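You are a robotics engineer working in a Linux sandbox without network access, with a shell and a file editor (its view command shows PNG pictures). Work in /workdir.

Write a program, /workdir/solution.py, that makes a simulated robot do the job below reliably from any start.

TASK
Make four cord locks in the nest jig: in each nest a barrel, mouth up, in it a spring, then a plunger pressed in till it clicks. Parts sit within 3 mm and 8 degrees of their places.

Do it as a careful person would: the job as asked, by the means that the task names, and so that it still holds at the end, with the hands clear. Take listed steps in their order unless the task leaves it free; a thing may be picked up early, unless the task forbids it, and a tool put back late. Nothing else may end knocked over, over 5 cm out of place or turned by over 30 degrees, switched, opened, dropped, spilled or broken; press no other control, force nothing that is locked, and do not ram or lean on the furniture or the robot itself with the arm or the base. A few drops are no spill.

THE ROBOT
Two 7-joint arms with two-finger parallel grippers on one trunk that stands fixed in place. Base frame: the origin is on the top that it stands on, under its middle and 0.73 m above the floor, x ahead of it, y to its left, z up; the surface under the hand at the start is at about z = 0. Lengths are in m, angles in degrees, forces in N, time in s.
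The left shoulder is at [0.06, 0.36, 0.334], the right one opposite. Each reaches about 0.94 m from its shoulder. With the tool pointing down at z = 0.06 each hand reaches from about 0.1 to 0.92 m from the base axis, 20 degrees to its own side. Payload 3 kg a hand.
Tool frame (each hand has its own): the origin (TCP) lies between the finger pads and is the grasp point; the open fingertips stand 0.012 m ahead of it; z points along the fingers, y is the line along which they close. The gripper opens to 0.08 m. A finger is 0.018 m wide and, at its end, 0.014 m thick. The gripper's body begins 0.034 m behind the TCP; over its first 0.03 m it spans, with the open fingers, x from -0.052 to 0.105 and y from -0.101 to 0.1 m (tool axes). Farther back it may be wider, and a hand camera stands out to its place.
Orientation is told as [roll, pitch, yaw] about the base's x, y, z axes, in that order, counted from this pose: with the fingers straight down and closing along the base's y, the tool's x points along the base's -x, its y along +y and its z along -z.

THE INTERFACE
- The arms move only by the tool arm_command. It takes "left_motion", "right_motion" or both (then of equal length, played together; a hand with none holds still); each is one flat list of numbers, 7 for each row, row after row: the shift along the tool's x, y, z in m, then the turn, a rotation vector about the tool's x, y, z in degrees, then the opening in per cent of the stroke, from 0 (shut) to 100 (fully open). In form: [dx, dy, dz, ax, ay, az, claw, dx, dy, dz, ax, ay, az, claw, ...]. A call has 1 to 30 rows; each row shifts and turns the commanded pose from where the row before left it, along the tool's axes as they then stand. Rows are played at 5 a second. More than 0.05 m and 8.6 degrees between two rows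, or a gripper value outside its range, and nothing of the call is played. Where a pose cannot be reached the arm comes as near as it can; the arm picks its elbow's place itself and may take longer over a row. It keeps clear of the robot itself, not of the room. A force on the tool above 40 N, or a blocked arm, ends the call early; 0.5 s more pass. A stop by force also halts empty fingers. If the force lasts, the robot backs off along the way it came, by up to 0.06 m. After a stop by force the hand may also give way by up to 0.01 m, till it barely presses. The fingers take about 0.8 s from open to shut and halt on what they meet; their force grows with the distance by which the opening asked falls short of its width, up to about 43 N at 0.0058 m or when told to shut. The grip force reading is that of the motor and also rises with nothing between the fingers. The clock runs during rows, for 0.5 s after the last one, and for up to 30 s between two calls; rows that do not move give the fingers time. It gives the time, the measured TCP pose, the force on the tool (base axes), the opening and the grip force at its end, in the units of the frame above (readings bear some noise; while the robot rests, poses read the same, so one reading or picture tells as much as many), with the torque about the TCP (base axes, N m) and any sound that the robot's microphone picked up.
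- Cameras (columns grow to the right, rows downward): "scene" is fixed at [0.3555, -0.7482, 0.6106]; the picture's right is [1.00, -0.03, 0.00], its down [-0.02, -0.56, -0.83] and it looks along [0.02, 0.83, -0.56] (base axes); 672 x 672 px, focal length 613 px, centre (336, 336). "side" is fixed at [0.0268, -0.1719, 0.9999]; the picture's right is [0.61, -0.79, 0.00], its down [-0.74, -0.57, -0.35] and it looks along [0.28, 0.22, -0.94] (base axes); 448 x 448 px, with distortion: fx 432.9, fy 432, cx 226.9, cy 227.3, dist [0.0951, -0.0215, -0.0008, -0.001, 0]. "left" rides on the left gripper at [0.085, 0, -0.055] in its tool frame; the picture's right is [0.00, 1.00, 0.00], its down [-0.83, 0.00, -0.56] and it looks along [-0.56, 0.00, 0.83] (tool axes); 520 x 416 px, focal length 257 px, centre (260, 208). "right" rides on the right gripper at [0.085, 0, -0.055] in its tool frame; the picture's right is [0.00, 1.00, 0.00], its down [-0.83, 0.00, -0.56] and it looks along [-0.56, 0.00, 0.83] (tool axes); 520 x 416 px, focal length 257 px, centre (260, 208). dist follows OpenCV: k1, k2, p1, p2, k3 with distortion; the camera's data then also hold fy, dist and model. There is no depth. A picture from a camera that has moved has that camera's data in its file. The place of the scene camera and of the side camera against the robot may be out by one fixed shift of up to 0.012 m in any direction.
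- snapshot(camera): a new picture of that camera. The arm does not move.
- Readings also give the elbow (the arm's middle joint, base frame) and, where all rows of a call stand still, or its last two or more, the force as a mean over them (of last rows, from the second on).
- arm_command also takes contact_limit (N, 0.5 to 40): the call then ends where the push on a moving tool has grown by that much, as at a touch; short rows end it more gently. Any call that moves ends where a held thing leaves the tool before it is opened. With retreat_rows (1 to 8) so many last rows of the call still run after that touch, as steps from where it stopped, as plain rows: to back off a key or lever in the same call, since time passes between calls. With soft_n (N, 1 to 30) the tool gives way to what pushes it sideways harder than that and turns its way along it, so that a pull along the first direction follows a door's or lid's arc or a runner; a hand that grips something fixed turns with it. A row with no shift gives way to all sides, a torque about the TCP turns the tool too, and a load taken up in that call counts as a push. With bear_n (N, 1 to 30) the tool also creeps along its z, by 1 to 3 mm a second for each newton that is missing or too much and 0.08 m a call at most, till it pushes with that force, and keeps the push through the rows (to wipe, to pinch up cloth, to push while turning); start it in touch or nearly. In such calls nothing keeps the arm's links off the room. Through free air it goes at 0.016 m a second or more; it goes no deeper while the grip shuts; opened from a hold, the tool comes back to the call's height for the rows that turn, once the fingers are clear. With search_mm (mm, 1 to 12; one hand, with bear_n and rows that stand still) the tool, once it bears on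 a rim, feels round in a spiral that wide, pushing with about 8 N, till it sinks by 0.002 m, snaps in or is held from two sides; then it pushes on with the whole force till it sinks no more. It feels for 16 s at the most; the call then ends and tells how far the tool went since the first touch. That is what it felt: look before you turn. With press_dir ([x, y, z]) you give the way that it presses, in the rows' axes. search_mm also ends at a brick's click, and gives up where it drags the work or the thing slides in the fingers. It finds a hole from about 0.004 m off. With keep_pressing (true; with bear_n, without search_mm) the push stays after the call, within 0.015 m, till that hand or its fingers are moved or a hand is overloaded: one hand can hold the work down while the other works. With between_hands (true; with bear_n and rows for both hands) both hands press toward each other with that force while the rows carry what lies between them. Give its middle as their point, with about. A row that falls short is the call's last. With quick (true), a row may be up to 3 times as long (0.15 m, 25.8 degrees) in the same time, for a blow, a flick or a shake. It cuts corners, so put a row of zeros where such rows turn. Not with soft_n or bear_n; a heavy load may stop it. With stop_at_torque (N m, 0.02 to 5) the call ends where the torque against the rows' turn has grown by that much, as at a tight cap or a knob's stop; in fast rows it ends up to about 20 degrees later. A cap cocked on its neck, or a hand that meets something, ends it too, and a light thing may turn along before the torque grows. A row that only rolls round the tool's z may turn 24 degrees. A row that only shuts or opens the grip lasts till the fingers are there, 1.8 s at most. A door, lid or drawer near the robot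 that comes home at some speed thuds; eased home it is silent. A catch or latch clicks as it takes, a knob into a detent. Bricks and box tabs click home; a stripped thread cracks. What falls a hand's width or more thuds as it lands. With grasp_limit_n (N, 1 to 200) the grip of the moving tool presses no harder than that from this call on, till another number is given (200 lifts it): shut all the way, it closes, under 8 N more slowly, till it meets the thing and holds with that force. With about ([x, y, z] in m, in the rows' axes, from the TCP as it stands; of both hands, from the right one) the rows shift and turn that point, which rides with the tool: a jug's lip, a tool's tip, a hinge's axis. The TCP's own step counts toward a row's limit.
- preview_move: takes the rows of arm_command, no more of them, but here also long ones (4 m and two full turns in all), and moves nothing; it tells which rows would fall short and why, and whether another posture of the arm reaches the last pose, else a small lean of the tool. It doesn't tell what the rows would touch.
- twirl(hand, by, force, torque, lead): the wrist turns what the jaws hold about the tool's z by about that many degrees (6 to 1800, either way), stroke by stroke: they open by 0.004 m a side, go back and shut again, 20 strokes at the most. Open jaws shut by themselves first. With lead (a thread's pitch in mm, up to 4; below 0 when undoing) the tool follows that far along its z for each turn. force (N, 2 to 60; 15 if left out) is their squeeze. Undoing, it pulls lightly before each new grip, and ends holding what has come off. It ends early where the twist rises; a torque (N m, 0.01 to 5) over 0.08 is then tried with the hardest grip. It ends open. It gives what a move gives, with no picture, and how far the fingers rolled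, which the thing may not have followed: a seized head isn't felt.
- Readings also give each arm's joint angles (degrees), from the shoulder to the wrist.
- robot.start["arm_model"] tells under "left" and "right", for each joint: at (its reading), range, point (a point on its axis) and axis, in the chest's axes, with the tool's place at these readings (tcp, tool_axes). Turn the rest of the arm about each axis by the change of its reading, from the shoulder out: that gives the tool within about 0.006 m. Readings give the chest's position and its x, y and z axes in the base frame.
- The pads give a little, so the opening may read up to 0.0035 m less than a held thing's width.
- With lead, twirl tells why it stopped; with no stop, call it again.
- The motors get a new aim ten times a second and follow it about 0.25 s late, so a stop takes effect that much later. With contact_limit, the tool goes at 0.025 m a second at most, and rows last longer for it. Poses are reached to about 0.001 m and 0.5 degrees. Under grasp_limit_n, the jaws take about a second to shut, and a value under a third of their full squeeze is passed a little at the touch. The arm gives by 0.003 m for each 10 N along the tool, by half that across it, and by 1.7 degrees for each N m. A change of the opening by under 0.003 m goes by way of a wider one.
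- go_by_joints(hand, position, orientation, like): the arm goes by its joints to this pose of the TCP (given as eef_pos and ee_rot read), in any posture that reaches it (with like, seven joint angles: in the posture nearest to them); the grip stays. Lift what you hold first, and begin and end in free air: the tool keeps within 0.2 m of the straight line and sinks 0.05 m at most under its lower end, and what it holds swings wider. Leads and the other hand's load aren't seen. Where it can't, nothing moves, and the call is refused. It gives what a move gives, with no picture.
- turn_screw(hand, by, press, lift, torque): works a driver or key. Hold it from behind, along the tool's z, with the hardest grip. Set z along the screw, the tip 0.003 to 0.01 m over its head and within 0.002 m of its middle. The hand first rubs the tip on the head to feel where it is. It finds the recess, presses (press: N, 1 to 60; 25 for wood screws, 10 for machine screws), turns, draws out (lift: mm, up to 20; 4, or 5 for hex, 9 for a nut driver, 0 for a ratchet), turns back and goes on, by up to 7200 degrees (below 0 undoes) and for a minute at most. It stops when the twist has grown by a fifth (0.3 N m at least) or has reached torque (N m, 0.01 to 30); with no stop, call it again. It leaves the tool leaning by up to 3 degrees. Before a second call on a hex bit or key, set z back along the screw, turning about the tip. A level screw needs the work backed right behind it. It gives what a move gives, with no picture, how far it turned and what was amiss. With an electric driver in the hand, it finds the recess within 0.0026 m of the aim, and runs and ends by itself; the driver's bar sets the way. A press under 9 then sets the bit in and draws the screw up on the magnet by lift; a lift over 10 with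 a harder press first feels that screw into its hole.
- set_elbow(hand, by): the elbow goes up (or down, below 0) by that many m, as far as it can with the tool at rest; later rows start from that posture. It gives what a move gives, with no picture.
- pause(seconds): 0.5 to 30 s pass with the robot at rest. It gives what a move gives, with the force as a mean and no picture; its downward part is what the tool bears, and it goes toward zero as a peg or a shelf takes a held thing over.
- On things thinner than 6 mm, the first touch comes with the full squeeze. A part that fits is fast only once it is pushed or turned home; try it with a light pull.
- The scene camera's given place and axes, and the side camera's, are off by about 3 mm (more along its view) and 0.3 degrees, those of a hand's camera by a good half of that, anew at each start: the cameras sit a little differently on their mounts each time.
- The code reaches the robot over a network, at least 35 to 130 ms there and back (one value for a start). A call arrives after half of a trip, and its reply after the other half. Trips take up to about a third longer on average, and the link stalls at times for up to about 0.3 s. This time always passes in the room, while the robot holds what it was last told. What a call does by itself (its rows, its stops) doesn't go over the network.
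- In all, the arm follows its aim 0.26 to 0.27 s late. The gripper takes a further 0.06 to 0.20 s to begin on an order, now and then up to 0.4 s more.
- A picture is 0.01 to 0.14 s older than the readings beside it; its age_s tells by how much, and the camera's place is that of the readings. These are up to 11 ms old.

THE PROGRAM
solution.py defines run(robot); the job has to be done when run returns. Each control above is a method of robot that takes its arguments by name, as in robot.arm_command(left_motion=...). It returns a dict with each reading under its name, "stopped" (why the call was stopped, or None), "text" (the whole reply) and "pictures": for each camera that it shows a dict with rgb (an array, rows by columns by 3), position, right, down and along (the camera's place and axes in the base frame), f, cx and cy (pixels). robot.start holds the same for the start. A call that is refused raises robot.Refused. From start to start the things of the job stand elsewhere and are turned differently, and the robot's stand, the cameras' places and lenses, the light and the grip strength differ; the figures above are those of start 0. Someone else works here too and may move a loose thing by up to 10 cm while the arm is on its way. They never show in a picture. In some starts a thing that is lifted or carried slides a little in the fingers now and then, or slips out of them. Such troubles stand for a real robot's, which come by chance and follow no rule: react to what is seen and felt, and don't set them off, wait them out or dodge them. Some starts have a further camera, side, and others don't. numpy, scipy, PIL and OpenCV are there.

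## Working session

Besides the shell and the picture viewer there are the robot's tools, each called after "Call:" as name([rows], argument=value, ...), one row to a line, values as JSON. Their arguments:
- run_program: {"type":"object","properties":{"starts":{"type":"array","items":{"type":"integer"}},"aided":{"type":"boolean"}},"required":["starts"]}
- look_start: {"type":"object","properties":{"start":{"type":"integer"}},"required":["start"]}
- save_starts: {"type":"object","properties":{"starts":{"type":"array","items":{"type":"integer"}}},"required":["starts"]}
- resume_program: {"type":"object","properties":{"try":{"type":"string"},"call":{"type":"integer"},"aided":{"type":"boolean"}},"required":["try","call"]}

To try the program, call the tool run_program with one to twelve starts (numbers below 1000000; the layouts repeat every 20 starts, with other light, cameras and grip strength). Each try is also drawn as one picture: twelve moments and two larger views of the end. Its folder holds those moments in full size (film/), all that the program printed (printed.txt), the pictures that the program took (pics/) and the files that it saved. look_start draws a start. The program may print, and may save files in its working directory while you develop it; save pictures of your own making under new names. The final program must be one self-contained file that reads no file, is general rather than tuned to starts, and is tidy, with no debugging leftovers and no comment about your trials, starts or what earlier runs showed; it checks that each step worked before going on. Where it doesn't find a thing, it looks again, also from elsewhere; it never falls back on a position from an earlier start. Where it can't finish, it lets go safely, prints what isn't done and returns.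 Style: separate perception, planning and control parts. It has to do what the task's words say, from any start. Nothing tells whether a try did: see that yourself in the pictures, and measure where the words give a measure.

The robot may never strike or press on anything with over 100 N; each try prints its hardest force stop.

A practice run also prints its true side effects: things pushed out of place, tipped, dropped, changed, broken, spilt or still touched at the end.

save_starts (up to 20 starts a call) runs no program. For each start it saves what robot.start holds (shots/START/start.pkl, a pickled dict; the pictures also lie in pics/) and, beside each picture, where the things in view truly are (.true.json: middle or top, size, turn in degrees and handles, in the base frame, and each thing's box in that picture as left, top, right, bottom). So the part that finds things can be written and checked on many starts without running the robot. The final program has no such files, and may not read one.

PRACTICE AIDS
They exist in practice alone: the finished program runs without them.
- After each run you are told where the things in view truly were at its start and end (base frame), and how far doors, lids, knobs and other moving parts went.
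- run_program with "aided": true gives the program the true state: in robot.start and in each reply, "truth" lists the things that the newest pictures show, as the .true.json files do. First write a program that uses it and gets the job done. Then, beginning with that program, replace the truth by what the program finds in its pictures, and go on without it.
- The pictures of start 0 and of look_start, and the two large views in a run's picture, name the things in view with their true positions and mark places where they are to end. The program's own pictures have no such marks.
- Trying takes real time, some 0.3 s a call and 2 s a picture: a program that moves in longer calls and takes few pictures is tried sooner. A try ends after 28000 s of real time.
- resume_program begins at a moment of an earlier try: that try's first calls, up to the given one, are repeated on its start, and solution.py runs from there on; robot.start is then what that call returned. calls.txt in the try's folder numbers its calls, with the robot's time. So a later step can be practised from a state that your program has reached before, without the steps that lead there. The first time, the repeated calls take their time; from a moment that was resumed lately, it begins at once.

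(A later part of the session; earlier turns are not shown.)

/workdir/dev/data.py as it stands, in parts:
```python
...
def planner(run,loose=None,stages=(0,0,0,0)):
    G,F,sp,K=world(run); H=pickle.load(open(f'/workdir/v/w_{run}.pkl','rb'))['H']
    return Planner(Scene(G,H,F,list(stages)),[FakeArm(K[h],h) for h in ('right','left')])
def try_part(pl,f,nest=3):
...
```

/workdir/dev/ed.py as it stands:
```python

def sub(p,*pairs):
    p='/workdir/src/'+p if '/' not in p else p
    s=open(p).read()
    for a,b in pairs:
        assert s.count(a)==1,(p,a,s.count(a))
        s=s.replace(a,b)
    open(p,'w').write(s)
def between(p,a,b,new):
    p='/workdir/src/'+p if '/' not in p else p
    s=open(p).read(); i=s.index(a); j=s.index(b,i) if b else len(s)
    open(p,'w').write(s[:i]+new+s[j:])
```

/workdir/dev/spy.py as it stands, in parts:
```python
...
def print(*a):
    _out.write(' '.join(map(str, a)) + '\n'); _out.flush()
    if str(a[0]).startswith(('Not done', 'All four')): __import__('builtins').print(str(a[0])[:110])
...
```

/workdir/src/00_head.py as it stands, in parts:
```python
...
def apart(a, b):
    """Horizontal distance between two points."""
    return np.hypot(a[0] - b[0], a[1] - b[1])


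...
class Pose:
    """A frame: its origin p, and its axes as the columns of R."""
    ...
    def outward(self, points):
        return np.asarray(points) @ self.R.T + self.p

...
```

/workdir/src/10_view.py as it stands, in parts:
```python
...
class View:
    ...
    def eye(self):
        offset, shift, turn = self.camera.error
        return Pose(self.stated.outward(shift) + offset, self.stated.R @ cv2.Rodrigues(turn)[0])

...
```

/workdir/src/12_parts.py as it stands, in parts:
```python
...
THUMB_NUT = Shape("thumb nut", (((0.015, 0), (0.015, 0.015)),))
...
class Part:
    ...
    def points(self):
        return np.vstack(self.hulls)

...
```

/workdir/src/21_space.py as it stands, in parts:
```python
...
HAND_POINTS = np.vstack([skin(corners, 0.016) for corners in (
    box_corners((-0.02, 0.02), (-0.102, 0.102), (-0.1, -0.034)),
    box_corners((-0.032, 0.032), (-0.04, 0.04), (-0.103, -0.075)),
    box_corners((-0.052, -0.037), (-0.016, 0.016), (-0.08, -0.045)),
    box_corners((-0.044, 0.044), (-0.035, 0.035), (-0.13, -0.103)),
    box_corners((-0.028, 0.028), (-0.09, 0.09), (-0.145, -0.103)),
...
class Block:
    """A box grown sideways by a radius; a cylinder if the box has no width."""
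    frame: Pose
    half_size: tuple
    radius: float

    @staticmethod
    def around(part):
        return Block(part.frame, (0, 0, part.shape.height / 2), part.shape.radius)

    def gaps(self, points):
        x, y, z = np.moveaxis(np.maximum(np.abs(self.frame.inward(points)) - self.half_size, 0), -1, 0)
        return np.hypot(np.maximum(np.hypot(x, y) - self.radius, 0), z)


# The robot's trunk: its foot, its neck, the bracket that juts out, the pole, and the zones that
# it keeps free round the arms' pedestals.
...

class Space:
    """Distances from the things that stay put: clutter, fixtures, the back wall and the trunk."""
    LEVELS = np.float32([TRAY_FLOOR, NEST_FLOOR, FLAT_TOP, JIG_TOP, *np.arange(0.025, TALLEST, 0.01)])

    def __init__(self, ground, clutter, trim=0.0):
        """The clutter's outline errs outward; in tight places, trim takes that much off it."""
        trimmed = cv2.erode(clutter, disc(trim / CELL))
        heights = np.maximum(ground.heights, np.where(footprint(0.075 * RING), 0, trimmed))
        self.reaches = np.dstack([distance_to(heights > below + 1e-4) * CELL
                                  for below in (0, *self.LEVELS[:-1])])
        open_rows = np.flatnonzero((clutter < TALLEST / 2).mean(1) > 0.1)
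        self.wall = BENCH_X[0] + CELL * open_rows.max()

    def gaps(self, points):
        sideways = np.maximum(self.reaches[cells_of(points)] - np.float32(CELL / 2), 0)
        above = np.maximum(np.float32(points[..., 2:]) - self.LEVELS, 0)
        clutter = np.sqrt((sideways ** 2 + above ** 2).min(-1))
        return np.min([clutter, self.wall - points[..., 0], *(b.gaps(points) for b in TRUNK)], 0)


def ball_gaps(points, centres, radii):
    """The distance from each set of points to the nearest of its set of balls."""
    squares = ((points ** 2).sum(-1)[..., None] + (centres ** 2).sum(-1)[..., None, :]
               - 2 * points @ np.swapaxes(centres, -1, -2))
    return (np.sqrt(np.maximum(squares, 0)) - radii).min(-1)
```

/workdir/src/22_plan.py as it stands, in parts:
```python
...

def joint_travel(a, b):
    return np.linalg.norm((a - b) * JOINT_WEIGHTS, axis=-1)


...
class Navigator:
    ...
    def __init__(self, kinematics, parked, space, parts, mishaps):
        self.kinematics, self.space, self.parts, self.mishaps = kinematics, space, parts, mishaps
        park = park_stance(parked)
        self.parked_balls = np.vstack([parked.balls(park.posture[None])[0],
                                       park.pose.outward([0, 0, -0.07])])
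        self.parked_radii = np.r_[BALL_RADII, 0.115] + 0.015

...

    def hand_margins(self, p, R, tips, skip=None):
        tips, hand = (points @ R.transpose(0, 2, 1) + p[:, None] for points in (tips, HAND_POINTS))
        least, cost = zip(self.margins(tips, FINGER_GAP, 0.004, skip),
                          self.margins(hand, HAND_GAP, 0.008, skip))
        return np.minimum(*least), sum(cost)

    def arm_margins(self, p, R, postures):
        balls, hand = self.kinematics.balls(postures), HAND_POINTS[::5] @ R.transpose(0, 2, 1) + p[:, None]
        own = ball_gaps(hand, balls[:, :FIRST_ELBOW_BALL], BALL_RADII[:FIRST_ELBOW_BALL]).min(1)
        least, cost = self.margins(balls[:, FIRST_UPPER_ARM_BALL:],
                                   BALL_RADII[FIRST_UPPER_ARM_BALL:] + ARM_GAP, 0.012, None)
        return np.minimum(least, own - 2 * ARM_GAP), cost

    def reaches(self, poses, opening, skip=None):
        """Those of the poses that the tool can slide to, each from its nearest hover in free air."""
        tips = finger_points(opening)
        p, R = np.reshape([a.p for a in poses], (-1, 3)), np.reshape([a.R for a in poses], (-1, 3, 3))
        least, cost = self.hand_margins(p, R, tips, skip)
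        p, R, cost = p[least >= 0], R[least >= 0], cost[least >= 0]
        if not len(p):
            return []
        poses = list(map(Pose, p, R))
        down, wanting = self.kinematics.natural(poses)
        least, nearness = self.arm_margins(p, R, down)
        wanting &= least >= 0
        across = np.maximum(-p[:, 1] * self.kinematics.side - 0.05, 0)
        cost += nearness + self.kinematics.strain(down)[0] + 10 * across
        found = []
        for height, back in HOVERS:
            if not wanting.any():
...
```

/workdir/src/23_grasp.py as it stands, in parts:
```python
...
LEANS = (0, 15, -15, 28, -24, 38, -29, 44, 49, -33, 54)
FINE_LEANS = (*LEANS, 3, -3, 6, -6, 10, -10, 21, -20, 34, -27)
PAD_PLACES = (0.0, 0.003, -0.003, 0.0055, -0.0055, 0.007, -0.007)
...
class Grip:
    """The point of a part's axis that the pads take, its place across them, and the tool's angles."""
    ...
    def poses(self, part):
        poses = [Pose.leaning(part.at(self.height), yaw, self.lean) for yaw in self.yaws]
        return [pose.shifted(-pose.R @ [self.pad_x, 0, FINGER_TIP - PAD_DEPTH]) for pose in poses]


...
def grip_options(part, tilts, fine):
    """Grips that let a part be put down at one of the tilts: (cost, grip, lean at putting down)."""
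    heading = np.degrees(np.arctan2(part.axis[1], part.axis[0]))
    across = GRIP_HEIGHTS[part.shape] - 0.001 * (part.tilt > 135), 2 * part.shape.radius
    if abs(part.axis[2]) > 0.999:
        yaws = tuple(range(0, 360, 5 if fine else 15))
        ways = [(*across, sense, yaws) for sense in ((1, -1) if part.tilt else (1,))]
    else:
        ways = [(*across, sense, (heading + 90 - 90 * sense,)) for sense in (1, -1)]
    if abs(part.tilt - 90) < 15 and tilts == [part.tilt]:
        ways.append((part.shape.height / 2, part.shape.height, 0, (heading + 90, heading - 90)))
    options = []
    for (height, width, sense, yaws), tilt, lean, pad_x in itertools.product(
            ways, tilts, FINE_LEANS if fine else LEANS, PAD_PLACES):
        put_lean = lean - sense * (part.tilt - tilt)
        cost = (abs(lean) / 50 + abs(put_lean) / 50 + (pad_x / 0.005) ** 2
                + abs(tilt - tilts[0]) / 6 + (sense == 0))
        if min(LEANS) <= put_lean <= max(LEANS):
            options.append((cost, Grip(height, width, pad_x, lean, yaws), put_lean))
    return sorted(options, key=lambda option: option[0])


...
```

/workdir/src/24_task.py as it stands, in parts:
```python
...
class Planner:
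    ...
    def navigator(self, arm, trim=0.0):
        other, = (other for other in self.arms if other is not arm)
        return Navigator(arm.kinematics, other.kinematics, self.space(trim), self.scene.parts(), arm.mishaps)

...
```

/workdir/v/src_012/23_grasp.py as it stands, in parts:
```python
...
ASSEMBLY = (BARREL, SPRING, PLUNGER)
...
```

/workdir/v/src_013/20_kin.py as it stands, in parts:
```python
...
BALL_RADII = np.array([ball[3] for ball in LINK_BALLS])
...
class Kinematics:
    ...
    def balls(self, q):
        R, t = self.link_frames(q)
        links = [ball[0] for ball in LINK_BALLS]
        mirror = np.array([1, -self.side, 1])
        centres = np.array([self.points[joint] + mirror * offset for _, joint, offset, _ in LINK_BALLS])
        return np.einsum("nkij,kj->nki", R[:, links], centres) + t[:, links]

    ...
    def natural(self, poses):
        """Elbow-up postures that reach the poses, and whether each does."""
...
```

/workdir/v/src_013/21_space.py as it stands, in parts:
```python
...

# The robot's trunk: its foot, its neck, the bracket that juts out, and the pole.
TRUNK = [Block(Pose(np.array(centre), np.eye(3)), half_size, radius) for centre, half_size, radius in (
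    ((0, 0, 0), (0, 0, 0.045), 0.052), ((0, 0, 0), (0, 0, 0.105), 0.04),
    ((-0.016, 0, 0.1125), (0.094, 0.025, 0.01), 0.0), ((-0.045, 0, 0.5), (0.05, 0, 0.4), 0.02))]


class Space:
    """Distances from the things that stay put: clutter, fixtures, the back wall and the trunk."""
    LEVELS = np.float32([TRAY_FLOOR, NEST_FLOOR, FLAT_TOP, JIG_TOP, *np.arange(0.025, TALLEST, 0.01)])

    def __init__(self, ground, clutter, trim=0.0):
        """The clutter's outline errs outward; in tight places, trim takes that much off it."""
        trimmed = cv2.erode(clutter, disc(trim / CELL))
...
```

```bash
cd /workdir/dev && cat > t58.py <<'EOF'
from data import *
pl=planner('013_start104'); F=pl.scene.loose; f=min(F,key=lambda f:apart(f.centre,[.149,-.277])); print(pl.scene.ground.flats['holder'][::2])
a=pl.arms[1]; N=pl.navigator(a,.008)
for lean in (-29,-33):
  for yaw in (-110,-120,-130,-140,-150,-160):
    P_=Grip(.0105,.01,-.003,lean,(yaw,)).poses(f)[0]; q,ok=a.kinematics.natural([P_]); b=a.kinematics.balls(q)[0]
    g=N.space.gaps(b[7:])-BALL_RADII[7:]; g2=ball_gaps(b[7:],N.parked_balls,N.parked_radii)-BALL_RADII[7:]
    hp=P_.outward(HAND_POINTS); gh=N.space.gaps(hp)
    print(lean,yaw,ok,np.degrees(q[0]).round(),'sp %.0f'%(g.min()*1e3),g.argmin()+7,b[g.argmin()+7].round(3),'park %.0f'%(g2.min()*1e3),'hand %.1f'%(gh.min()*1e3),hp[gh.argmin()].round(3),'zone %.1f'%(np.linalg.norm(hp[:,:2]-[.06,-.36],axis=1).min()*1e3))
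EOF
python3 t58.py
```

```text
[[ 0.202 -0.288  0.   ]
 [ 0.36  -0.288  0.   ]
 [ 0.36  -0.2    0.   ]
 [ 0.202 -0.2    0.   ]]
-29 -110 [ True] [ 56.  47.  27. 118.  19.  -6. -59.] sp 43 28 [ 0.175 -0.205  0.143] park 55 hand 0.0 [ 0.128 -0.288  0.081] zone 99.1
-29 -120 [ True] [ 57.  46.  27. 115.  40.   3. -87.] sp 30 21 [ 0.091 -0.194  0.233] park 9 hand 0.0 [ 0.127 -0.284  0.081] zone 100.9
-29 -130 [ True] [  65.   44.   17.  111.   52.   14. -103.] sp 22 21 [ 0.112 -0.216  0.244] park -13 hand 0.4 [ 0.126 -0.28   0.081] zone 103.4
-29 -140 [ True] [  69.   44.   12.  109.   51.   23. -110.] sp 18 21 [ 0.126 -0.224  0.248] park -17 hand 1.2 [ 0.139 -0.292  0.081] zone 104.2
-29 -150 [ True] [  70.   44.    9.  106.   47.   30. -115.] sp 20 21 [ 0.137 -0.231  0.25 ] park -20 hand 0.0 [ 0.142 -0.3    0.081] zone 101.9
-29 -160 [ True] [  71.   45.    7.  103.   42.   37. -120.] sp 20 21 [ 0.145 -0.239  0.251] park -22 hand 0.0 [ 0.138 -0.298  0.081] zone 99.8
-33 -110 [ True] [ 49.  50.  33. 120.  13. -11. -58.] sp 52 28 [ 0.178 -0.197  0.138] park 71 hand 0.7 [ 0.13  -0.283  0.082] zone 103.7
-33 -120 [ True] [ 49.  50.  36. 115.  39.  -2. -91.] sp 35 21 [ 0.101 -0.188  0.233] park 15 hand 2.8 [ 0.129 -0.28   0.082] zone 105.8
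-33 -130 [ True] [  64.   44.   19.  110.   63.   15. -114.] sp 22 21 [ 0.131 -0.223  0.248] park -14 hand 1.0 [ 0.231 -0.199  0.005] zone 108.4
-33 -140 [ True] [  68.   44.   12.  108.   59.   25. -118.] sp 26 21 [ 0.143 -0.228  0.25 ] park -14 hand 0.0 [ 0.235 -0.205  0.005] zone 109.2
-33 -150 [ True] [  69.   45.    9.  105.   53.   32. -121.] sp 28 21 [ 0.154 -0.234  0.251] park -14 hand 0.0 [ 0.25  -0.205  0.009] zone 106.8
-33 -160 [ True] [  70.   46.    7.  102.   47.   40. -124.] sp 27 21 [ 0.162 -0.242  0.252] park -15 hand 0.0 [ 0.261 -0.224  0.009] zone 104.5
```

```bash
cd /workdir/dev && python3 - <<'EOF'
from ed import *
between('21_space.py',"# The robot's trunk","class Space",'''# The robot's trunk: its foot, its neck, the bracket that juts out, and the pole.
TRUNK = [Block.upright(*sizes) for sizes in (
    ((0, 0, 0), (0, 0, 0.045), 0.052), ((0, 0, 0), (0, 0, 0.105), 0.04),
    ((-0.016, 0, 0.1125), (0.094, 0.025, 0.01), 0.0), ((-0.045, 0, 0.5), (0.05, 0, 0.4), 0.02))]


def pedestal_zones(trim):
    """The room round the arms' pedestals that the robot will not enter."""
    return [Block.upright((0.06, y, 0.105), (0, 0, 0.075), 0.103 - trim / 2) for y in (-0.36, 0.36)]


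''')
sub('21_space.py',("""    @staticmethod
    def around""","""    @staticmethod
    def upright(centre, half_size, radius):
        return Block(Pose(np.array(centre), np.eye(3)), half_size, radius)

    @staticmethod
    def around"""),
('''"""The clutter's outline errs outward; in tight places, trim takes that much off it."""
''','''"""The outlines err outward; in tight places, trim takes that much off them."""
        self.trim, self.body = trim, TRUNK + pedestal_zones(trim)
'''),("for b in TRUNK)]","for b in self.body)]"))
sub('22_plan.py',("np.r_[BALL_RADII, 0.115] + 0.015","np.r_[BALL_RADII, 0.115] + 0.015 - 2 * space.trim"),
("""        least, cost = self.hand_margins(p, R, tips, skip)
        p, R, cost = p[least >= 0], R[least >= 0], cost[least >= 0]
        if not len(p):
            return []
""","""        for stride in (11, 1):
            least, cost = self.hand_margins(p, R, tips, skip, stride)
            p, R, cost = p[least >= 0], R[least >= 0], cost[least >= 0]
            if not len(p):
                return []
"""),
("""tips, skip=None):
        tips, hand = (points @ R.transpose(0, 2, 1) + p[:, None] for points in (tips, HAND_POINTS))""","""tips, skip=None, stride=1):
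        tips, hand = (carry(points[::stride], p, R) for points in (tips, HAND_POINTS))"""),
("HAND_POINTS[::5] @ R.transpose(0, 2, 1) + p[:, None]","carry(HAND_POINTS[::5], p, R)"),
("def joint_travel(",'''def carry(points, p, R):
    """Where points of the tool are, for each of many positions and orientations."""
    return points @ R.transpose(0, 2, 1) + p[:, None]


def joint_travel('''))
sub('23_grasp.py',("""    for (height, width, sense, yaws), tilt, lean, pad_x in itertools.product(
            ways, tilts, FINE_LEANS if fine else LEANS, PAD_PLACES):""","""    for (height, width, sense, yaws), tilt, lean, pad_x, higher in itertools.product(
            ways, tilts, FINE_LEANS if fine else LEANS, PAD_PLACES,
            (0, 0.002) if fine and not part.tilt else (0,)):"""),
("+ abs(tilt - tilts[0]) / 6 + (sense == 0))","+ abs(tilt - tilts[0]) / 6 + (sense == 0) + (higher > 0))"),
("Grip(height, width, pad_x, lean, yaws)","Grip(height + higher, width, pad_x, lean, yaws)"))
EOF
cat > t59.py <<'EOF'
from data import *
run=sys.argv[1]; c=np.array([float(x) for x in sys.argv[2].split(',')])
pl=planner(run); F=pl.scene.loose; f=min(F,key=lambda f:apart(f.centre,c)); k=ASSEMBLY.index(f.shape)
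pl.scene.loose=[g for g in F if g is f or g.shape is THUMB_NUT or ASSEMBLY.index(g.shape)>k]; pl.scene.stages=[k+1]*3+[k]
print(try_part(pl,f))
EOF
python3 t59.py 013_start104 .149,-.277
```

```text
(np.float64(8.086487232843679), 's [ 0.149 -0.277] 0 r c8.1 l54/54 x-3 h0.09 nest 3 r1,1 v2,2 24s')
```

```bash
cd /workdir && cat src/*.py dev/spy.py > solution.py && python3 -c "import ast;ast.parse(open('solution.py').read())" && cat > dev/sum.sh <<'EOF'
#!/bin/bash
for d in /workdir/runs/$1_*; do echo "== $(basename $d) $(grep -c '^JIG' $d/out.txt) surveys; $(tail -2 $d/out.txt | cut -c1-90 | tr '\n' ' ') refused $(grep -c REFUSED $d/out.txt)"; grep '^Setback' $d/out.txt | cut -c10-${2:-100} | uniq -c | sed 's/^ */  /' | head -${3:-8}; done
EOF
```

```text
(no output)
```

Call:
run_program(starts=[104,109,117,102,120,121,123,126,128,130,132,133], aided=true)

```text
start 104: the program ran to its end; ended at 588 s after 372 calls; force stops 0; side effects: none; picture: runs/015_start104/film.png
truly, at the start (base frame, m): big ball barrel middle [0.239, 0.103, 0.016], turned 159.0 degrees; short steel spring middle [0.266, -0.358, 0.003], turned -177.0 degrees; big ball barrel middle [0.43, 0.128, 0.012], turned -91.0 degrees; short steel spring middle [0.321, -0.036, 0.003], turned -152.0 degrees; big ball barrel middle [0.086, 0.046, 0.012], turned -16.0 degrees; short steel spring middle [0.149, -0.279, 0.003], turned 152.0 degrees; big ball barrel middle [0.062, 0.125, 0.012], turned -25.0 degrees; short steel spring middle [0.358, -0.005, 0.003], turned 113.0 degrees; big plunger middle [0.126, -0.154, 0.01], turned 59.0 degrees; big plunger middle [0.192, -0.049, 0.01], turned -63.0 degrees; big plunger middle [0.303, -0.106, 0.01], turned -82.0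 degrees; big plunger middle [0.098, -0.087, 0.01], turned -168.0 degrees; set of cord locks leaflet middle [0.501, -0.12, 0.133], turned -86.0 degrees; palm press leaflet middle [0.504, -0.59, 0.133], turned -90.0 degrees; spacer sleeve middle [0.325, -0.39, 0.038], turned 90.0 degrees; spacer sleeve middle [0.325, -0.45, 0.038], turned 90.0 degrees
truly, at the end (base frame, m): big ball barrel middle [0.255, -0.027, 0.02], turned 114.0 degrees; big ball barrel middle [0.255, -0.072, 0.02], turned -134.0 degrees; big ball barrel middle [0.254, -0.117, 0.02], turned 14.0 degrees; big ball barrel middle [0.255, 0.018, 0.02], turned 37.0 degrees; big plunger middle [0.255, -0.072, 0.033], turned 79.0 degrees; big plunger middle [0.254, -0.117, 0.033], turned -49.0 degrees; big plunger middle [0.255, 0.018, 0.033], turned -126.0 degrees; big plunger middle [0.255, -0.027, 0.033], turned 163.0 degrees; palm press leaflet middle [0.504, -0.59, 0.133], turned -90.0 degrees; spacer sleeve middle [0.325, -0.45, 0.038], turned 90.0 degrees; spacer sleeve middle [0.325, -0.39, 0.038], turned 90.0 degrees; black thumb nut middle [0.265, -0.445, 0.008], turned 90.0 degrees; funnel and spout holder middle [0.285, 0.64, 0.009], turned -90.0 degrees; yellow inlet funnel middle [0.285, 0.71, 0.031], turned 90.0 degrees; brass nest die middle [0.205, -0.455, 0.01], turned 90.0 degrees; steel ram middle [0.33, -0.805, 0.057], turned 90.0 degrees
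truly, parts that move: short steel spring coils slides from 0 (shut) to 7 (open) mm: 0 at the start, 0 to 0.5 on the way, 0.3 at the end
All four cord locks are made.

start 109: the program ran to its end; ended at 548 s after 365 calls; force stops 0; side effects: none; picture: runs/015_start109/film.png
truly, at the start (base frame, m): big ball barrel middle [0.073, 0.16, 0.012], turned 63.0 degrees; big ball barrel middle [0.364, 0.054, 0.012], turned -106.0 degrees; big ball barrel middle [0.309, 0.305, 0.012], turned 31.0 degrees; big ball barrel middle [0.152, 0.044, 0.012], turned -71.0 degrees; short steel spring middle [0.373, -0.102, 0.003], turned -147.0 degrees; big plunger middle [0.323, -0.009, 0.01], turned 29.0 degrees; big plunger middle [0.185, -0.037, 0.01], turned -58.0 degrees; big plunger middle [0.113, -0.124, 0.01], turned 40.0 degrees; big plunger middle [0.268, -0.295, 0.01], turned -96.0 degrees; set of cord locks leaflet middle [0.533, -0.011, 0.133], turned -88.0 degrees; short steel spring coils middle [0.373, -0.102, 0.01], slid to 0.0 (shut 0.0, open 0.007); spring and plunger holder middle [0.28, -0.195, 0.006], turned -90.0 degrees; short steel spring coils middle [0.194, 0.032, 0.01], slid to 0.0 (shut 0.0, open 0.007); spacer sleeve middle [0.325, -0.34, 0.038], turned 90.0 degrees; red barrel tray middle [0.265, 0.195, 0.006], turned -90.0 degrees; short steel spring coils middle [0.139, -0.005, 0.01], slid to 0.0 (shut 0.0, open 0.007)
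truly, at the end (base frame, m): big ball barrel middle [0.255, 0.067, 0.02], turned 108.0 degrees; big ball barrel middle [0.255, -0.067, 0.02], turned -107.0 degrees; big ball barrel middle [0.255, 0.022, 0.02], turned -44.0 degrees; big ball barrel middle [0.255, -0.022, 0.02], turned -40.0 degrees; big plunger middle [0.255, -0.067, 0.033], turned 74.0 degrees; big plunger middle [0.255, -0.022, 0.033], turned -102.0 degrees; big plunger middle [0.255, 0.067, 0.033], turned -5.0 degrees; big plunger middle [0.255, 0.022, 0.033], turned -96.0 degrees; palm press leaflet middle [0.504, -0.54, 0.133], turned -90.0 degrees; spacer sleeve middle [0.325, -0.4, 0.038], turned 90.0 degrees; spacer sleeve middle [0.325, -0.34, 0.038], turned 90.0 degrees; steel ram middle [0.33, -0.755, 0.057], turned 90.0 degrees; funnel and spout holder middle [0.285, 0.69, 0.009], turned -90.0 degrees; green press bridge middle [0.265, -0.68, 0.012], turned 0.0 degrees; ram holder middle [0.33, -0.755, 0.019], turned -90.0 degrees; yellow inlet funnel middle [0.285, 0.76, 0.031], turned 90.0 degrees
truly, parts that move: short steel spring coils slides from 0 (shut) to 7 (open) mm: 0 at the start, 0 to 0.5 on the way, 0.3 at the end
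All four cord locks are made.

start 117: the program ran to its end; ended at 678 s after 428 calls; force stops 0; side effects: none; picture: runs/015_start117/film.png
truly, at the start (base frame, m): big ball barrel middle [0.353, 0.224, 0.012], turned 160.0 degrees; short steel spring middle [0.15, -0.177, 0.003], turned -136.0 degrees; big ball barrel middle [0.074, -0.068, 0.012], turned 19.0 degrees; short steel spring middle [0.335, -0.426, 0.003], turned -27.0 degrees; big ball barrel middle [0.141, -0.101, 0.012], turned 46.0 degrees; short steel spring middle [0.352, -0.212, 0.003], turned 4.0 degrees; big ball barrel middle [0.205, -0.114, 0.012], turned 38.0 degrees; big plunger middle [0.24, 0.013, 0.01], turned -47.0 degrees; big plunger middle [0.492, -0.323, 0.01], turned -125.0 degrees; big plunger middle [0.309, -0.031, 0.019], turned -60.0 degrees; big plunger middle [0.383, -0.393, 0.01], turned 108.0 degrees; set of cord locks leaflet middle [0.557, -0.067, 0.133], turned -97.0 degrees; spacer sleeve middle [0.375, -0.44, 0.038], turned 90.0 degrees; spacer sleeve middle [0.375, -0.5, 0.038], turned 90.0 degrees; short steel spring coils middle [0.335, -0.426, 0.01], slid to 0.0 (shut 0.0, open 0.007); black thumb nut middle [0.315, -0.495, 0.008], turned 90.0 degrees
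truly, at the end (base frame, m): big ball barrel middle [0.304, -0.123, 0.02], turned 30.0 degrees; big ball barrel middle [0.305, -0.077, 0.02], turned 75.0 degrees; big ball barrel middle [0.305, -0.033, 0.02], turned 43.0 degrees; big ball barrel middle [0.305, -0.168, 0.02], turned 22.0 degrees; big plunger middle [0.305, -0.168, 0.033], turned -47.0 degrees; big plunger middle [0.304, -0.123, 0.033], turned 49.0 degrees; big plunger middle [0.305, -0.033, 0.033], turned -29.0 degrees; big plunger middle [0.305, -0.077, 0.033], turned 78.0 degrees; spacer sleeve middle [0.375, -0.5, 0.038], turned 90.0 degrees; palm press leaflet middle [0.554, -0.64, 0.133], turned -90.0 degrees; spacer sleeve middle [0.375, -0.44, 0.038], turned 90.0 degrees; black thumb nut middle [0.315, -0.495, 0.008], turned 90.0 degrees; brass nest die middle [0.255, -0.505, 0.01], turned 90.0 degrees; black thumb nut middle [0.27, -0.44, 0.008], turned 90.0 degrees; spring and plunger holder middle [0.33, -0.295, 0.006], turned -90.0 degrees; steel ram middle [0.38, -0.855, 0.057], turned 90.0 degrees
truly, parts that move: short steel spring coils slides from 0 (shut) to 7 (open) mm: 0 at the start, 0 to 0.5 on the way, 0.3 at the end
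All four cord locks are made.

start 102: the program ran to its end; ended at 598 s after 357 calls; force stops 0; side effects: none; picture: runs/015_start102/film.png
truly, at the start (base frame, m): big ball barrel middle [0.405, -0.028, 0.012], turned -136.0 degrees; big ball barrel middle [0.176, 0.15, 0.012], turned 128.0 degrees; short steel spring middle [0.22, -0.236, 0.003], turned 152.0 degrees; big ball barrel middle [0.235, 0.052, 0.012], turned -145.0 degrees; big ball barrel middle [0.412, 0.101, 0.012], turned -135.0 degrees; short steel spring middle [0.254, -0.068, 0.003], turned -120.0 degrees; big plunger middle [0.407, 0.042, 0.01], turned 105.0 degrees; big plunger middle [0.555, -0.163, 0.01], turned 9.0 degrees; big plunger middle [0.168, -0.126, 0.01], turned -172.0 degrees; big plunger middle [0.424, -0.241, 0.01], turned 48.0 degrees; set of cord locks leaflet middle [0.547, 0.102, 0.133], turned -89.0 degrees; spacer sleeve middle [0.375, -0.29, 0.038], turned 90.0 degrees; spacer sleeve middle [0.375, -0.35, 0.038], turned 90.0 degrees; palm press leaflet middle [0.554, -0.49, 0.133], turned -90.0 degrees; black thumb nut middle [0.315, -0.345, 0.008], turned 90.0 degrees; black thumb nut middle [0.27, -0.29, 0.008], turned 90.0 degrees
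truly, at the end (base frame, m): big ball barrel middle [0.305, 0.073, 0.02], turned -76.0 degrees; big ball barrel middle [0.306, 0.118, 0.02], turned 97.0 degrees; big ball barrel middle [0.305, -0.017, 0.02], turned -147.0 degrees; big ball barrel middle [0.306, 0.027, 0.02], turned -60.0 degrees; big plunger middle [0.305, -0.017, 0.033], turned 60.0 degrees; big plunger middle [0.306, 0.118, 0.033], turned 69.0 degrees; big plunger middle [0.306, 0.027, 0.033], turned -128.0 degrees; big plunger middle [0.305, 0.073, 0.033], turned 107.0 degrees; palm press leaflet middle [0.554, -0.49, 0.133], turned -90.0 degrees; steel ram middle [0.38, -0.705, 0.057], turned 90.0 degrees; spacer sleeve middle [0.375, -0.35, 0.038], turned 90.0 degrees; green press bridge middle [0.315, -0.63, 0.012], turned 0.0 degrees; ram holder middle [0.38, -0.705, 0.019], turned -90.0 degrees; spacer sleeve middle [0.375, -0.29, 0.038], turned 90.0 degrees; black thumb nut middle [0.315, -0.345, 0.008], turned 90.0 degrees; brass nest die middle [0.255, -0.355, 0.01], turned 90.0 degrees
truly, parts that move: short steel spring coils slides from 0 (shut) to 7 (open) mm: 0 at the start, 0 to 0.5 on the way, 0.3 at the end
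All four cord locks are made.

start 120: the program ran to its end; ended at 727 s after 502 calls; force stops 0; side effects: none; picture: runs/015_start120/film.png
truly, at the start (base frame, m): big ball barrel middle [0.164, -0.046, 0.012], turned 107.0 degrees; short steel spring middle [0.311, -0.173, 0.009], turned -14.0 degrees; big ball barrel middle [0.389, -0.036, 0.012], turned -152.0 degrees; short steel spring middle [0.236, 0.097, 0.003], turned -158.0 degrees; big ball barrel middle [0.255, -0.036, 0.012], turned -39.0 degrees; big ball barrel middle [0.207, 0.052, 0.012], turned 166.0 degrees; short steel spring middle [0.145, -0.154, 0.003], turned -47.0 degrees; big plunger middle [0.182, -0.113, 0.01], turned -10.0 degrees; big plunger middle [0.385, -0.096, 0.01], turned 121.0 degrees; big plunger middle [0.197, -0.223, 0.01], turned -63.0 degrees; big plunger middle [0.454, -0.23, 0.01], turned -85.0 degrees; set of cord locks leaflet middle [0.559, 0.074, 0.133], turned -89.0 degrees; spacer sleeve middle [0.375, -0.34, 0.038], turned 90.0 degrees; spring and plunger holder middle [0.33, -0.195, 0.006], turned -90.0 degrees; spacer sleeve middle [0.375, -0.4, 0.038], turned 90.0 degrees; short steel spring coils middle [0.311, -0.173, 0.016], slid to 0.0 (shut 0.0, open 0.007)
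truly, at the end (base frame, m): big ball barrel middle [0.305, 0.067, 0.02], turned 65.0 degrees; big ball barrel middle [0.304, -0.067, 0.02], turned -166.0 degrees; big ball barrel middle [0.304, 0.023, 0.02], turned -101.0 degrees; big ball barrel middle [0.305, -0.022, 0.02], turned 136.0 degrees; big plunger middle [0.305, -0.022, 0.033], turned 21.0 degrees; big plunger middle [0.304, -0.067, 0.033], turned -29.0 degrees; big plunger middle [0.305, 0.067, 0.033], turned 105.0 degrees; big plunger middle [0.304, 0.023, 0.033], turned -61.0 degrees; palm press leaflet middle [0.554, -0.54, 0.133], turned -90.0 degrees; spacer sleeve middle [0.375, -0.4, 0.038], turned 90.0 degrees; spacer sleeve middle [0.375, -0.34, 0.038], turned 90.0 degrees; steel ram middle [0.38, -0.755, 0.057], turned 90.0 degrees; black thumb nut middle [0.315, -0.395, 0.008], turned 90.0 degrees; funnel and spout holder middle [0.335, 0.69, 0.009], turned -90.0 degrees; green press bridge middle [0.315, -0.68, 0.012], turned 0.0 degrees; brass nest die middle [0.255, -0.405, 0.01], turned 90.0 degrees
truly, parts that move: short steel spring coils slides from 0 (shut) to 7 (open) mm: 0 at the start, 0 to 0.5 on the way, 0.3 at the end
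All four cord locks are made.

start 121: the program ran to its end; ended at 649 s after 415 calls; force stops 0; side effects: none; picture: runs/015_start121/film.png
truly, at the start (base frame, m): big ball barrel middle [0.294, 0.137, 0.016], turned 79.0 degrees; short steel spring middle [0.388, -0.202, 0.003], turned -13.0 degrees; big ball barrel middle [0.398, 0.207, 0.012], turned 71.0 degrees; big ball barrel middle [0.379, -0.12, 0.012], turned -19.0 degrees; big ball barrel middle [0.179, -0.014, 0.012], turned 45.0 degrees; short steel spring middle [0.409, -0.406, 0.003], turned 102.0 degrees; big plunger middle [0.201, -0.122, 0.01], turned 138.0 degrees; big plunger middle [0.257, -0.085, 0.01], turned 22.0 degrees; big plunger middle [0.206, -0.165, 0.01], turned -29.0 degrees; big plunger middle [0.407, -0.061, 0.01], turned -167.0 degrees; set of cord locks leaflet middle [0.587, -0.082, 0.133], turned -98.0 degrees; spacer sleeve middle [0.375, -0.44, 0.038], turned 90.0 degrees; short steel spring coils middle [0.388, -0.202, 0.01], slid to 0.0 (shut 0.0, open 0.007); spring and plunger holder middle [0.33, -0.295, 0.006], turned -90.0 degrees; short steel spring coils middle [0.409, -0.406, 0.01], slid to 0.0 (shut 0.0, open 0.007); short steel spring coils middle [0.407, -0.166, 0.01], slid to 0.0 (shut 0.0, open 0.007)
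truly, at the end (base frame, m): big ball barrel middle [0.306, -0.032, 0.02], turned 79.0 degrees; big ball barrel middle [0.306, -0.123, 0.02], turned -3.0 degrees; big ball barrel middle [0.305, -0.167, 0.02], turned 40.0 degrees; big ball barrel middle [0.305, -0.078, 0.02], turned 135.0 degrees; big plunger middle [0.306, -0.123, 0.033], turned 151.0 degrees; big plunger middle [0.305, -0.167, 0.033], turned -24.0 degrees; big plunger middle [0.306, -0.032, 0.033], turned 16.0 degrees; big plunger middle [0.305, -0.078, 0.033], turned 163.0 degrees; spacer sleeve middle [0.375, -0.5, 0.038], turned 90.0 degrees; palm press leaflet middle [0.554, -0.64, 0.133], turned -90.0 degrees; spacer sleeve middle [0.375, -0.44, 0.038], turned 90.0 degrees; funnel and spout holder middle [0.335, 0.59, 0.009], turned -90.0 degrees; black thumb nut middle [0.315, -0.495, 0.008], turned 90.0 degrees; brass nest die middle [0.255, -0.505, 0.01], turned 90.0 degrees; black thumb nut middle [0.27, -0.44, 0.008], turned 90.0 degrees; spring and plunger holder middle [0.33, -0.295, 0.006], turned -90.0 degrees
truly, parts that move: short steel spring coils slides from 0 (shut) to 7 (open) mm: 0 at the start, 0 to 0.5 on the way, 0.3 at the end
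All four cord locks are made.

start 123: the program ran to its end; ended at 1016 s after 610 calls; force stops 0; side effects: none; picture: runs/015_start123/film.png
truly, at the start (base frame, m): big ball barrel middle [0.186, -0.104, 0.012], turned -74.0 degrees; big ball barrel middle [0.102, 0.129, 0.012], turned -176.0 degrees; big ball barrel middle [0.283, 0.324, 0.012], turned -21.0 degrees; big ball barrel middle [0.32, 0.275, 0.012], turned -85.0 degrees; big plunger middle [0.346, 0.055, 0.01], turned -36.0 degrees; big plunger middle [0.386, 0.002, 0.01], turned 42.0 degrees; big plunger middle [0.346, -0.057, 0.01], turned -127.0 degrees; big plunger middle [0.326, 0.103, 0.01], turned -7.0 degrees; set of cord locks leaflet middle [0.529, -0.043, 0.133], turned -90.0 degrees; spacer sleeve middle [0.325, -0.34, 0.038], turned 90.0 degrees; spring and plunger holder middle [0.28, -0.195, 0.006], turned -90.0 degrees; spacer sleeve middle [0.325, -0.4, 0.038], turned 90.0 degrees; short steel spring coils middle [0.297, 0.033, 0.01], slid to 0.0 (shut 0.0, open 0.007); red barrel tray middle [0.265, 0.195, 0.006], turned -90.0 degrees; palm press leaflet middle [0.504, -0.54, 0.133], turned -90.0 degrees
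truly, at the end (base frame, m): big ball barrel middle [0.256, -0.067, 0.02], turned -86.0 degrees; big ball barrel middle [0.255, -0.022, 0.02], turned -115.0 degrees; big ball barrel middle [0.255, 0.068, 0.02], turned -36.0 degrees; big ball barrel middle [0.255, 0.023, 0.02], turned -85.0 degrees; big plunger middle [0.256, -0.067, 0.033], turned -66.0 degrees; big plunger middle [0.255, 0.068, 0.033], turned -3.0 degrees; big plunger middle [0.255, -0.022, 0.033], turned -170.0 degrees; big plunger middle [0.255, 0.023, 0.033], turned -38.0 degrees; palm press leaflet middle [0.504, -0.54, 0.133], turned -90.0 degrees; spacer sleeve middle [0.325, -0.4, 0.038], turned 90.0 degrees; spacer sleeve middle [0.325, -0.34, 0.038], turned 90.0 degrees; steel ram middle [0.33, -0.755, 0.057], turned 90.0 degrees; black thumb nut middle [0.265, -0.395, 0.008], turned 90.0 degrees; funnel and spout holder middle [0.285, 0.69, 0.009], turned -90.0 degrees; green press bridge middle [0.265, -0.68, 0.012], turned 0.0 degrees; ram holder middle [0.33, -0.755, 0.019], turned -90.0 degrees
truly, parts that move: short steel spring coils slides from 0 (shut) to 7 (open) mm: 0 at the start, 0 to 0.5 on the way, 0.3 at the end
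All four cord locks are made.

start 126: the program ran to its end; ended at 527 s after 355 calls; force stops 0; side effects: none; picture: runs/015_start126/film.png
truly, at the start (base frame, m): big ball barrel middle [0.393, 0.039, 0.012], turned 167.0 degrees; short steel spring middle [0.175, -0.109, 0.003], turned -158.0 degrees; big ball barrel middle [0.181, 0.076, 0.012], turned -119.0 degrees; short steel spring middle [0.177, -0.174, 0.003], turned -20.0 degrees; big ball barrel middle [0.451, 0.211, 0.012], turned -43.0 degrees; short steel spring middle [0.406, -0.122, 0.003], turned -54.0 degrees; big ball barrel middle [0.376, 0.087, 0.012], turned -176.0 degrees; short steel spring middle [0.384, -0.071, 0.003], turned 25.0 degrees; big plunger middle [0.135, -0.088, 0.01], turned -176.0 degrees; big plunger middle [0.122, -0.014, 0.01], turned 28.0 degrees; big plunger middle [0.411, -0.292, 0.01], turned 120.0 degrees; big plunger middle [0.207, -0.033, 0.01], turned 21.0 degrees; set of cord locks leaflet middle [0.569, -0.047, 0.133], turned -96.0 degrees; spacer sleeve middle [0.375, -0.34, 0.038], turned 90.0 degrees; short steel spring coils middle [0.406, -0.122, 0.01], slid to 0.0 (shut 0.0, open 0.007); spacer sleeve middle [0.375, -0.4, 0.038], turned 90.0 degrees
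truly, at the end (base frame, m): big ball barrel middle [0.304, -0.067, 0.02], turned -167.0 degrees; big ball barrel middle [0.305, 0.022, 0.02], turned -149.0 degrees; short steel spring middle [0.305, 0.069, 0.014], turned 10.0 degrees; big ball barrel middle [0.305, 0.068, 0.02], turned -104.0 degrees; big ball barrel middle [0.305, -0.023, 0.02], turned -116.0 degrees; big plunger middle [0.305, -0.023, 0.033], turned -131.0 degrees; big plunger middle [0.305, 0.022, 0.033], turned 73.0 degrees; big plunger middle [0.305, 0.068, 0.033], turned -180.0 degrees; big plunger middle [0.304, -0.067, 0.033], turned 65.0 degrees; palm press leaflet middle [0.554, -0.54, 0.133], turned -90.0 degrees; spacer sleeve middle [0.375, -0.4, 0.038], turned 90.0 degrees; spacer sleeve middle [0.375, -0.34, 0.038], turned 90.0 degrees; steel ram middle [0.38, -0.755, 0.057], turned 90.0 degrees; black thumb nut middle [0.315, -0.395, 0.008], turned 90.0 degrees; funnel and spout holder middle [0.335, 0.69, 0.009], turned -90.0 degrees; green press bridge middle [0.315, -0.68, 0.012], turned 0.0 degrees
truly, parts that move: short steel spring coils slides from 0 (shut) to 7 (open) mm: 0 at the start, 0 to 0.5 on the way, 0.3 at the end
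All four cord locks are made.

start 128: the program ran to its end; ended at 501 s after 346 calls; force stops 0; side effects: none; picture: runs/015_start128/film.png
truly, at the start (base frame, m): big ball barrel middle [0.49, 0.279, 0.012], turned -34.0 degrees; big ball barrel middle [0.35, -0.109, 0.012], turned 124.0 degrees; short steel spring middle [0.382, -0.004, 0.003], turned 38.0 degrees; big ball barrel middle [0.112, 0.229, 0.012], turned 28.0 degrees; big ball barrel middle [0.178, 0.073, 0.012], turned 66.0 degrees; big plunger middle [0.241, -0.003, 0.01], turned -117.0 degrees; big plunger middle [0.192, 0.014, 0.01], turned 69.0 degrees; big plunger middle [0.183, -0.037, 0.01], turned -41.0 degrees; big plunger middle [0.158, -0.084, 0.01], turned 26.0 degrees; set of cord locks leaflet middle [0.591, -0.011, 0.133], turned -88.0 degrees; short steel spring coils middle [0.372, -0.059, 0.01], slid to 0.0 (shut 0.0, open 0.007); funnel and spout holder middle [0.335, 0.69, 0.009], turned -90.0 degrees; spring and plunger holder middle [0.33, -0.195, 0.006], turned -90.0 degrees; red barrel tray middle [0.315, 0.195, 0.006], turned -90.0 degrees; yellow inlet funnel middle [0.335, 0.76, 0.031], turned 90.0 degrees; spacer sleeve middle [0.375, -0.34, 0.038], turned 90.0 degrees
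truly, at the end (base frame, m): big ball barrel middle [0.305, 0.022, 0.02], turned -97.0 degrees; big ball barrel middle [0.305, -0.023, 0.02], turned 80.0 degrees; big ball barrel middle [0.305, 0.067, 0.02], turned 122.0 degrees; big ball barrel middle [0.306, -0.068, 0.02], turned 84.0 degrees; big plunger middle [0.306, -0.068, 0.033], turned -72.0 degrees; big plunger middle [0.305, -0.023, 0.033], turned 83.0 degrees; big plunger middle [0.305, 0.022, 0.033], turned -27.0 degrees; big plunger middle [0.305, 0.067, 0.033], turned -35.0 degrees; palm press leaflet middle [0.554, -0.54, 0.133], turned -90.0 degrees; spacer sleeve middle [0.375, -0.4, 0.038], turned 90.0 degrees; spacer sleeve middle [0.375, -0.34, 0.038], turned 90.0 degrees; steel ram middle [0.38, -0.755, 0.057], turned 90.0 degrees; black thumb nut middle [0.315, -0.395, 0.008], turned 90.0 degrees; funnel and spout holder middle [0.335, 0.69, 0.009], turned -90.0 degrees; green press bridge middle [0.315, -0.68, 0.012], turned 0.0 degrees; yellow inlet funnel middle [0.335, 0.76, 0.031], turned 90.0 degrees
truly, parts that move: short steel spring coils slides from 0 (shut) to 7 (open) mm: 0 at the start, 0 to 0.5 on the way, 0.3 at the end
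All four cord locks are made.

start 130: the program ran to its end; ended at 722 s after 474 calls; force stops 0; side effects: none; picture: runs/015_start130/film.png
truly, at the start (base frame, m): big ball barrel middle [0.174, -0.122, 0.012], turned -146.0 degrees; short steel spring middle [0.082, -0.178, 0.003], turned 1.0 degrees; big ball barrel middle [0.387, 0.063, 0.012], turned 40.0 degrees; short steel spring middle [0.433, -0.165, 0.003], turned 148.0 degrees; big ball barrel middle [0.352, 0.319, 0.012], turned 67.0 degrees; short steel spring middle [0.397, 0.11, 0.003], turned 149.0 degrees; big ball barrel middle [0.38, 0.271, 0.012], turned -163.0 degrees; short steel spring middle [0.278, -0.268, 0.003], turned 20.0 degrees; big plunger middle [0.233, 0.004, 0.01], turned -64.0 degrees; big plunger middle [0.389, -0.29, 0.01], turned -45.0 degrees; big plunger middle [0.235, -0.063, 0.01], turned -170.0 degrees; big plunger middle [0.356, -0.115, 0.01], turned 168.0 degrees; set of cord locks leaflet middle [0.568, 0.111, 0.133], turned -75.0 degrees; spacer sleeve middle [0.375, -0.34, 0.038], turned 90.0 degrees; spacer sleeve middle [0.375, -0.4, 0.038], turned 90.0 degrees; black thumb nut middle [0.315, -0.395, 0.008], turned 90.0 degrees
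truly, at the end (base frame, m): big ball barrel middle [0.305, 0.022, 0.02], turned -116.0 degrees; short steel spring middle [0.306, -0.023, 0.014], turned 1.0 degrees; big ball barrel middle [0.306, -0.068, 0.02], turned 10.0 degrees; short steel spring middle [0.305, 0.023, 0.014], turned -152.0 degrees; big ball barrel middle [0.305, -0.023, 0.02], turned 33.0 degrees; big ball barrel middle [0.305, 0.067, 0.02], turned 1.0 degrees; short steel spring middle [0.305, 0.067, 0.014], turned 49.0 degrees; big plunger middle [0.306, -0.068, 0.033], turned -19.0 degrees; big plunger middle [0.305, 0.067, 0.033], turned 90.0 degrees; big plunger middle [0.305, -0.023, 0.033], turned -141.0 degrees; big plunger middle [0.305, 0.022, 0.033], turned 138.0 degrees; palm press leaflet middle [0.554, -0.54, 0.133], turned -90.0 degrees; spacer sleeve middle [0.375, -0.4, 0.038], turned 90.0 degrees; spacer sleeve middle [0.375, -0.34, 0.038], turned 90.0 degrees; steel ram middle [0.38, -0.755, 0.057], turned 90.0 degrees; black thumb nut middle [0.315, -0.395, 0.008], turned 90.0 degrees
truly, parts that move: short steel spring coils slides from 0 (shut) to 7 (open) mm: 0 at the start, 0 to 0.5 on the way, 0.3 at the end
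All four cord locks are made.

start 132: the program ran to its end; ended at 606 s after 410 calls; force stops 0; side effects: none; picture: runs/015_start132/film.png
truly, at the start (base frame, m): big ball barrel middle [0.207, -0.01, 0.012], turned -142.0 degrees; short steel spring middle [0.367, -0.095, 0.003], turned -60.0 degrees; big ball barrel middle [0.244, 0.15, 0.016], turned 173.0 degrees; big ball barrel middle [0.428, -0.036, 0.012], turned -17.0 degrees; short steel spring middle [0.41, 0.059, 0.003], turned 50.0 degrees; big ball barrel middle [0.316, 0.319, 0.012], turned -166.0 degrees; short steel spring middle [0.432, 0.002, 0.003], turned -171.0 degrees; big plunger middle [0.225, -0.095, 0.01], turned -176.0 degrees; big plunger middle [0.376, -0.044, 0.01], turned 39.0 degrees; big plunger middle [0.061, -0.211, 0.01], turned 94.0 degrees; big plunger middle [0.491, -0.24, 0.01], turned -92.0 degrees; set of cord locks leaflet middle [0.576, 0.036, 0.133], turned -86.0 degrees; short steel spring coils middle [0.432, 0.002, 0.01], slid to 0.0 (shut 0.0, open 0.007); spring and plunger holder middle [0.33, -0.195, 0.006], turned -90.0 degrees; spacer sleeve middle [0.375, -0.34, 0.038], turned 90.0 degrees; short steel spring coils middle [0.41, 0.059, 0.01], slid to 0.0 (shut 0.0, open 0.007)
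truly, at the end (base frame, m): big ball barrel middle [0.305, -0.067, 0.02], turned -142.0 degrees; big ball barrel middle [0.306, 0.068, 0.02], turned 132.0 degrees; big ball barrel middle [0.305, -0.022, 0.02], turned 29.0 degrees; big ball barrel middle [0.306, 0.023, 0.02], turned -150.0 degrees; big plunger middle [0.305, -0.067, 0.033], turned -153.0 degrees; big plunger middle [0.305, -0.022, 0.033], turned 70.0 degrees; big plunger middle [0.306, 0.068, 0.033], turned 123.0 degrees; big plunger middle [0.306, 0.023, 0.033], turned -32.0 degrees; palm press leaflet middle [0.554, -0.54, 0.133], turned -90.0 degrees; spacer sleeve middle [0.375, -0.4, 0.038], turned 90.0 degrees; spacer sleeve middle [0.375, -0.34, 0.038], turned 90.0 degrees; steel ram middle [0.38, -0.755, 0.057], turned 90.0 degrees; black thumb nut middle [0.315, -0.395, 0.008], turned 90.0 degrees; funnel and spout holder middle [0.335, 0.69, 0.009], turned -90.0 degrees; green press bridge middle [0.315, -0.68, 0.012], turned 0.0 degrees; brass nest die middle [0.255, -0.405, 0.01], turned 90.0 degrees
truly, parts that move: short steel spring coils slides from 0 (shut) to 7 (open) mm: 0 at the start, 0 to 0.5 on the way, 0.3 at the end
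All four cord locks are made.

start 133: the program ran to its end; ended at 712 s after 469 calls; force stops 0; side effects: none; picture: runs/015_start133/film.png
truly, at the start (base frame, m): big ball barrel middle [0.234, 0.299, 0.012], turned -120.0 degrees; short steel spring middle [0.054, -0.122, 0.003], turned 125.0 degrees; big ball barrel middle [0.217, 0.115, 0.012], turned -93.0 degrees; short steel spring middle [0.375, -0.032, 0.003], turned 120.0 degrees; big ball barrel middle [0.177, 0.267, 0.012], turned -22.0 degrees; short steel spring middle [0.437, -0.07, 0.003], turned 69.0 degrees; big ball barrel middle [0.217, -0.003, 0.012], turned 167.0 degrees; short steel spring middle [0.123, -0.123, 0.003], turned -135.0 degrees; big plunger middle [0.327, -0.327, 0.01], turned 32.0 degrees; big plunger middle [0.172, 0.027, 0.01], turned 121.0 degrees; big plunger middle [0.387, -0.28, 0.01], turned -161.0 degrees; big plunger middle [0.391, 0.076, 0.01], turned 3.0 degrees; set of cord locks leaflet middle [0.579, 0.062, 0.133], turned -88.0 degrees; short steel spring coils middle [0.437, -0.07, 0.01], slid to 0.0 (shut 0.0, open 0.007); short steel spring coils middle [0.375, -0.032, 0.01], slid to 0.0 (shut 0.0, open 0.007); red barrel tray middle [0.315, 0.195, 0.006], turned -90.0 degrees
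truly, at the end (base frame, m): big ball barrel middle [0.305, -0.023, 0.02], turned -72.0 degrees; big ball barrel middle [0.304, 0.067, 0.02], turned -152.0 degrees; big ball barrel middle [0.305, 0.022, 0.02], turned 50.0 degrees; big ball barrel middle [0.305, -0.068, 0.02], turned 168.0 degrees; big plunger middle [0.305, -0.023, 0.033], turned -103.0 degrees; big plunger middle [0.304, 0.067, 0.033], turned 76.0 degrees; big plunger middle [0.305, 0.022, 0.033], turned -27.0 degrees; big plunger middle [0.305, -0.068, 0.033], turned -27.0 degrees; palm press leaflet middle [0.554, -0.54, 0.133], turned -90.0 degrees; spacer sleeve middle [0.375, -0.4, 0.038], turned 90.0 degrees; spacer sleeve middle [0.375, -0.34, 0.038], turned 90.0 degrees; steel ram middle [0.38, -0.755, 0.057], turned 90.0 degrees; black thumb nut middle [0.315, -0.395, 0.008], turned 90.0 degrees; funnel and spout holder middle [0.335, 0.69, 0.009], turned -90.0 degrees; green press bridge middle [0.315, -0.68, 0.012], turned 0.0 degrees; brass nest die middle [0.255, -0.405, 0.01], turned 90.0 degrees
truly, parts that move: short steel spring coils slides from 0 (shut) to 7 (open) mm: 0 at the start, 0 to 0.5 on the way, 0.3 at the end
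All four cord locks are made.
```

```bash
cd /workdir && bash dev/sum.sh 015
```

```text
== 015_start102 1 surveys; All four cord locks are made. real 814 cpu 86  refused 0
== 015_start104 1 surveys; All four cord locks are made. real 838 cpu 98  refused 0
== 015_start109 1 surveys; All four cord locks are made. real 824 cpu 80  refused 0
== 015_start117 1 surveys; All four cord locks are made. real 979 cpu 105  refused 2
  1 the spring has slid in the fingers.
== 015_start120 2 surveys; All four cord locks are made. real 1003 cpu 114  refused 0
  1 the fingers did not close on the plunger.
  2 the plunger has slid in the fingers.
== 015_start121 2 surveys; All four cord locks are made. real 926 cpu 95  refused 0
  1 the plunger is not where it was seen.
== 015_start123 4 surveys; All four cord locks are made. real 1225 cpu 169  refused 0
  1 a pose was out of reach.
  1 the fingers did not close on the barrel.
  3 a pose was out of reach.
  1 the spring has slid in the fingers.
  1 the spring did not go in.
== 015_start126 1 surveys; All four cord locks are made. real 762 cpu 74  refused 0
== 015_start128 1 surveys; All four cord locks are made. real 783 cpu 75  refused 0
== 015_start130 2 surveys; All four cord locks are made. real 933 cpu 110  refused 0
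  1 the barrel is not where it was seen.
  4 a pose was out of reach.
== 015_start132 2 surveys; All four cord locks are made. real 882 cpu 109  refused 0
  1 the fingers did not close on the plunger.
== 015_start133 2 surveys; All four cord locks are made. real 1015 cpu 122  refused 0
  1 the barrel is not where it was seen.
  1 a pose was out of reach.
  1 the plunger has slid in the fingers.
```

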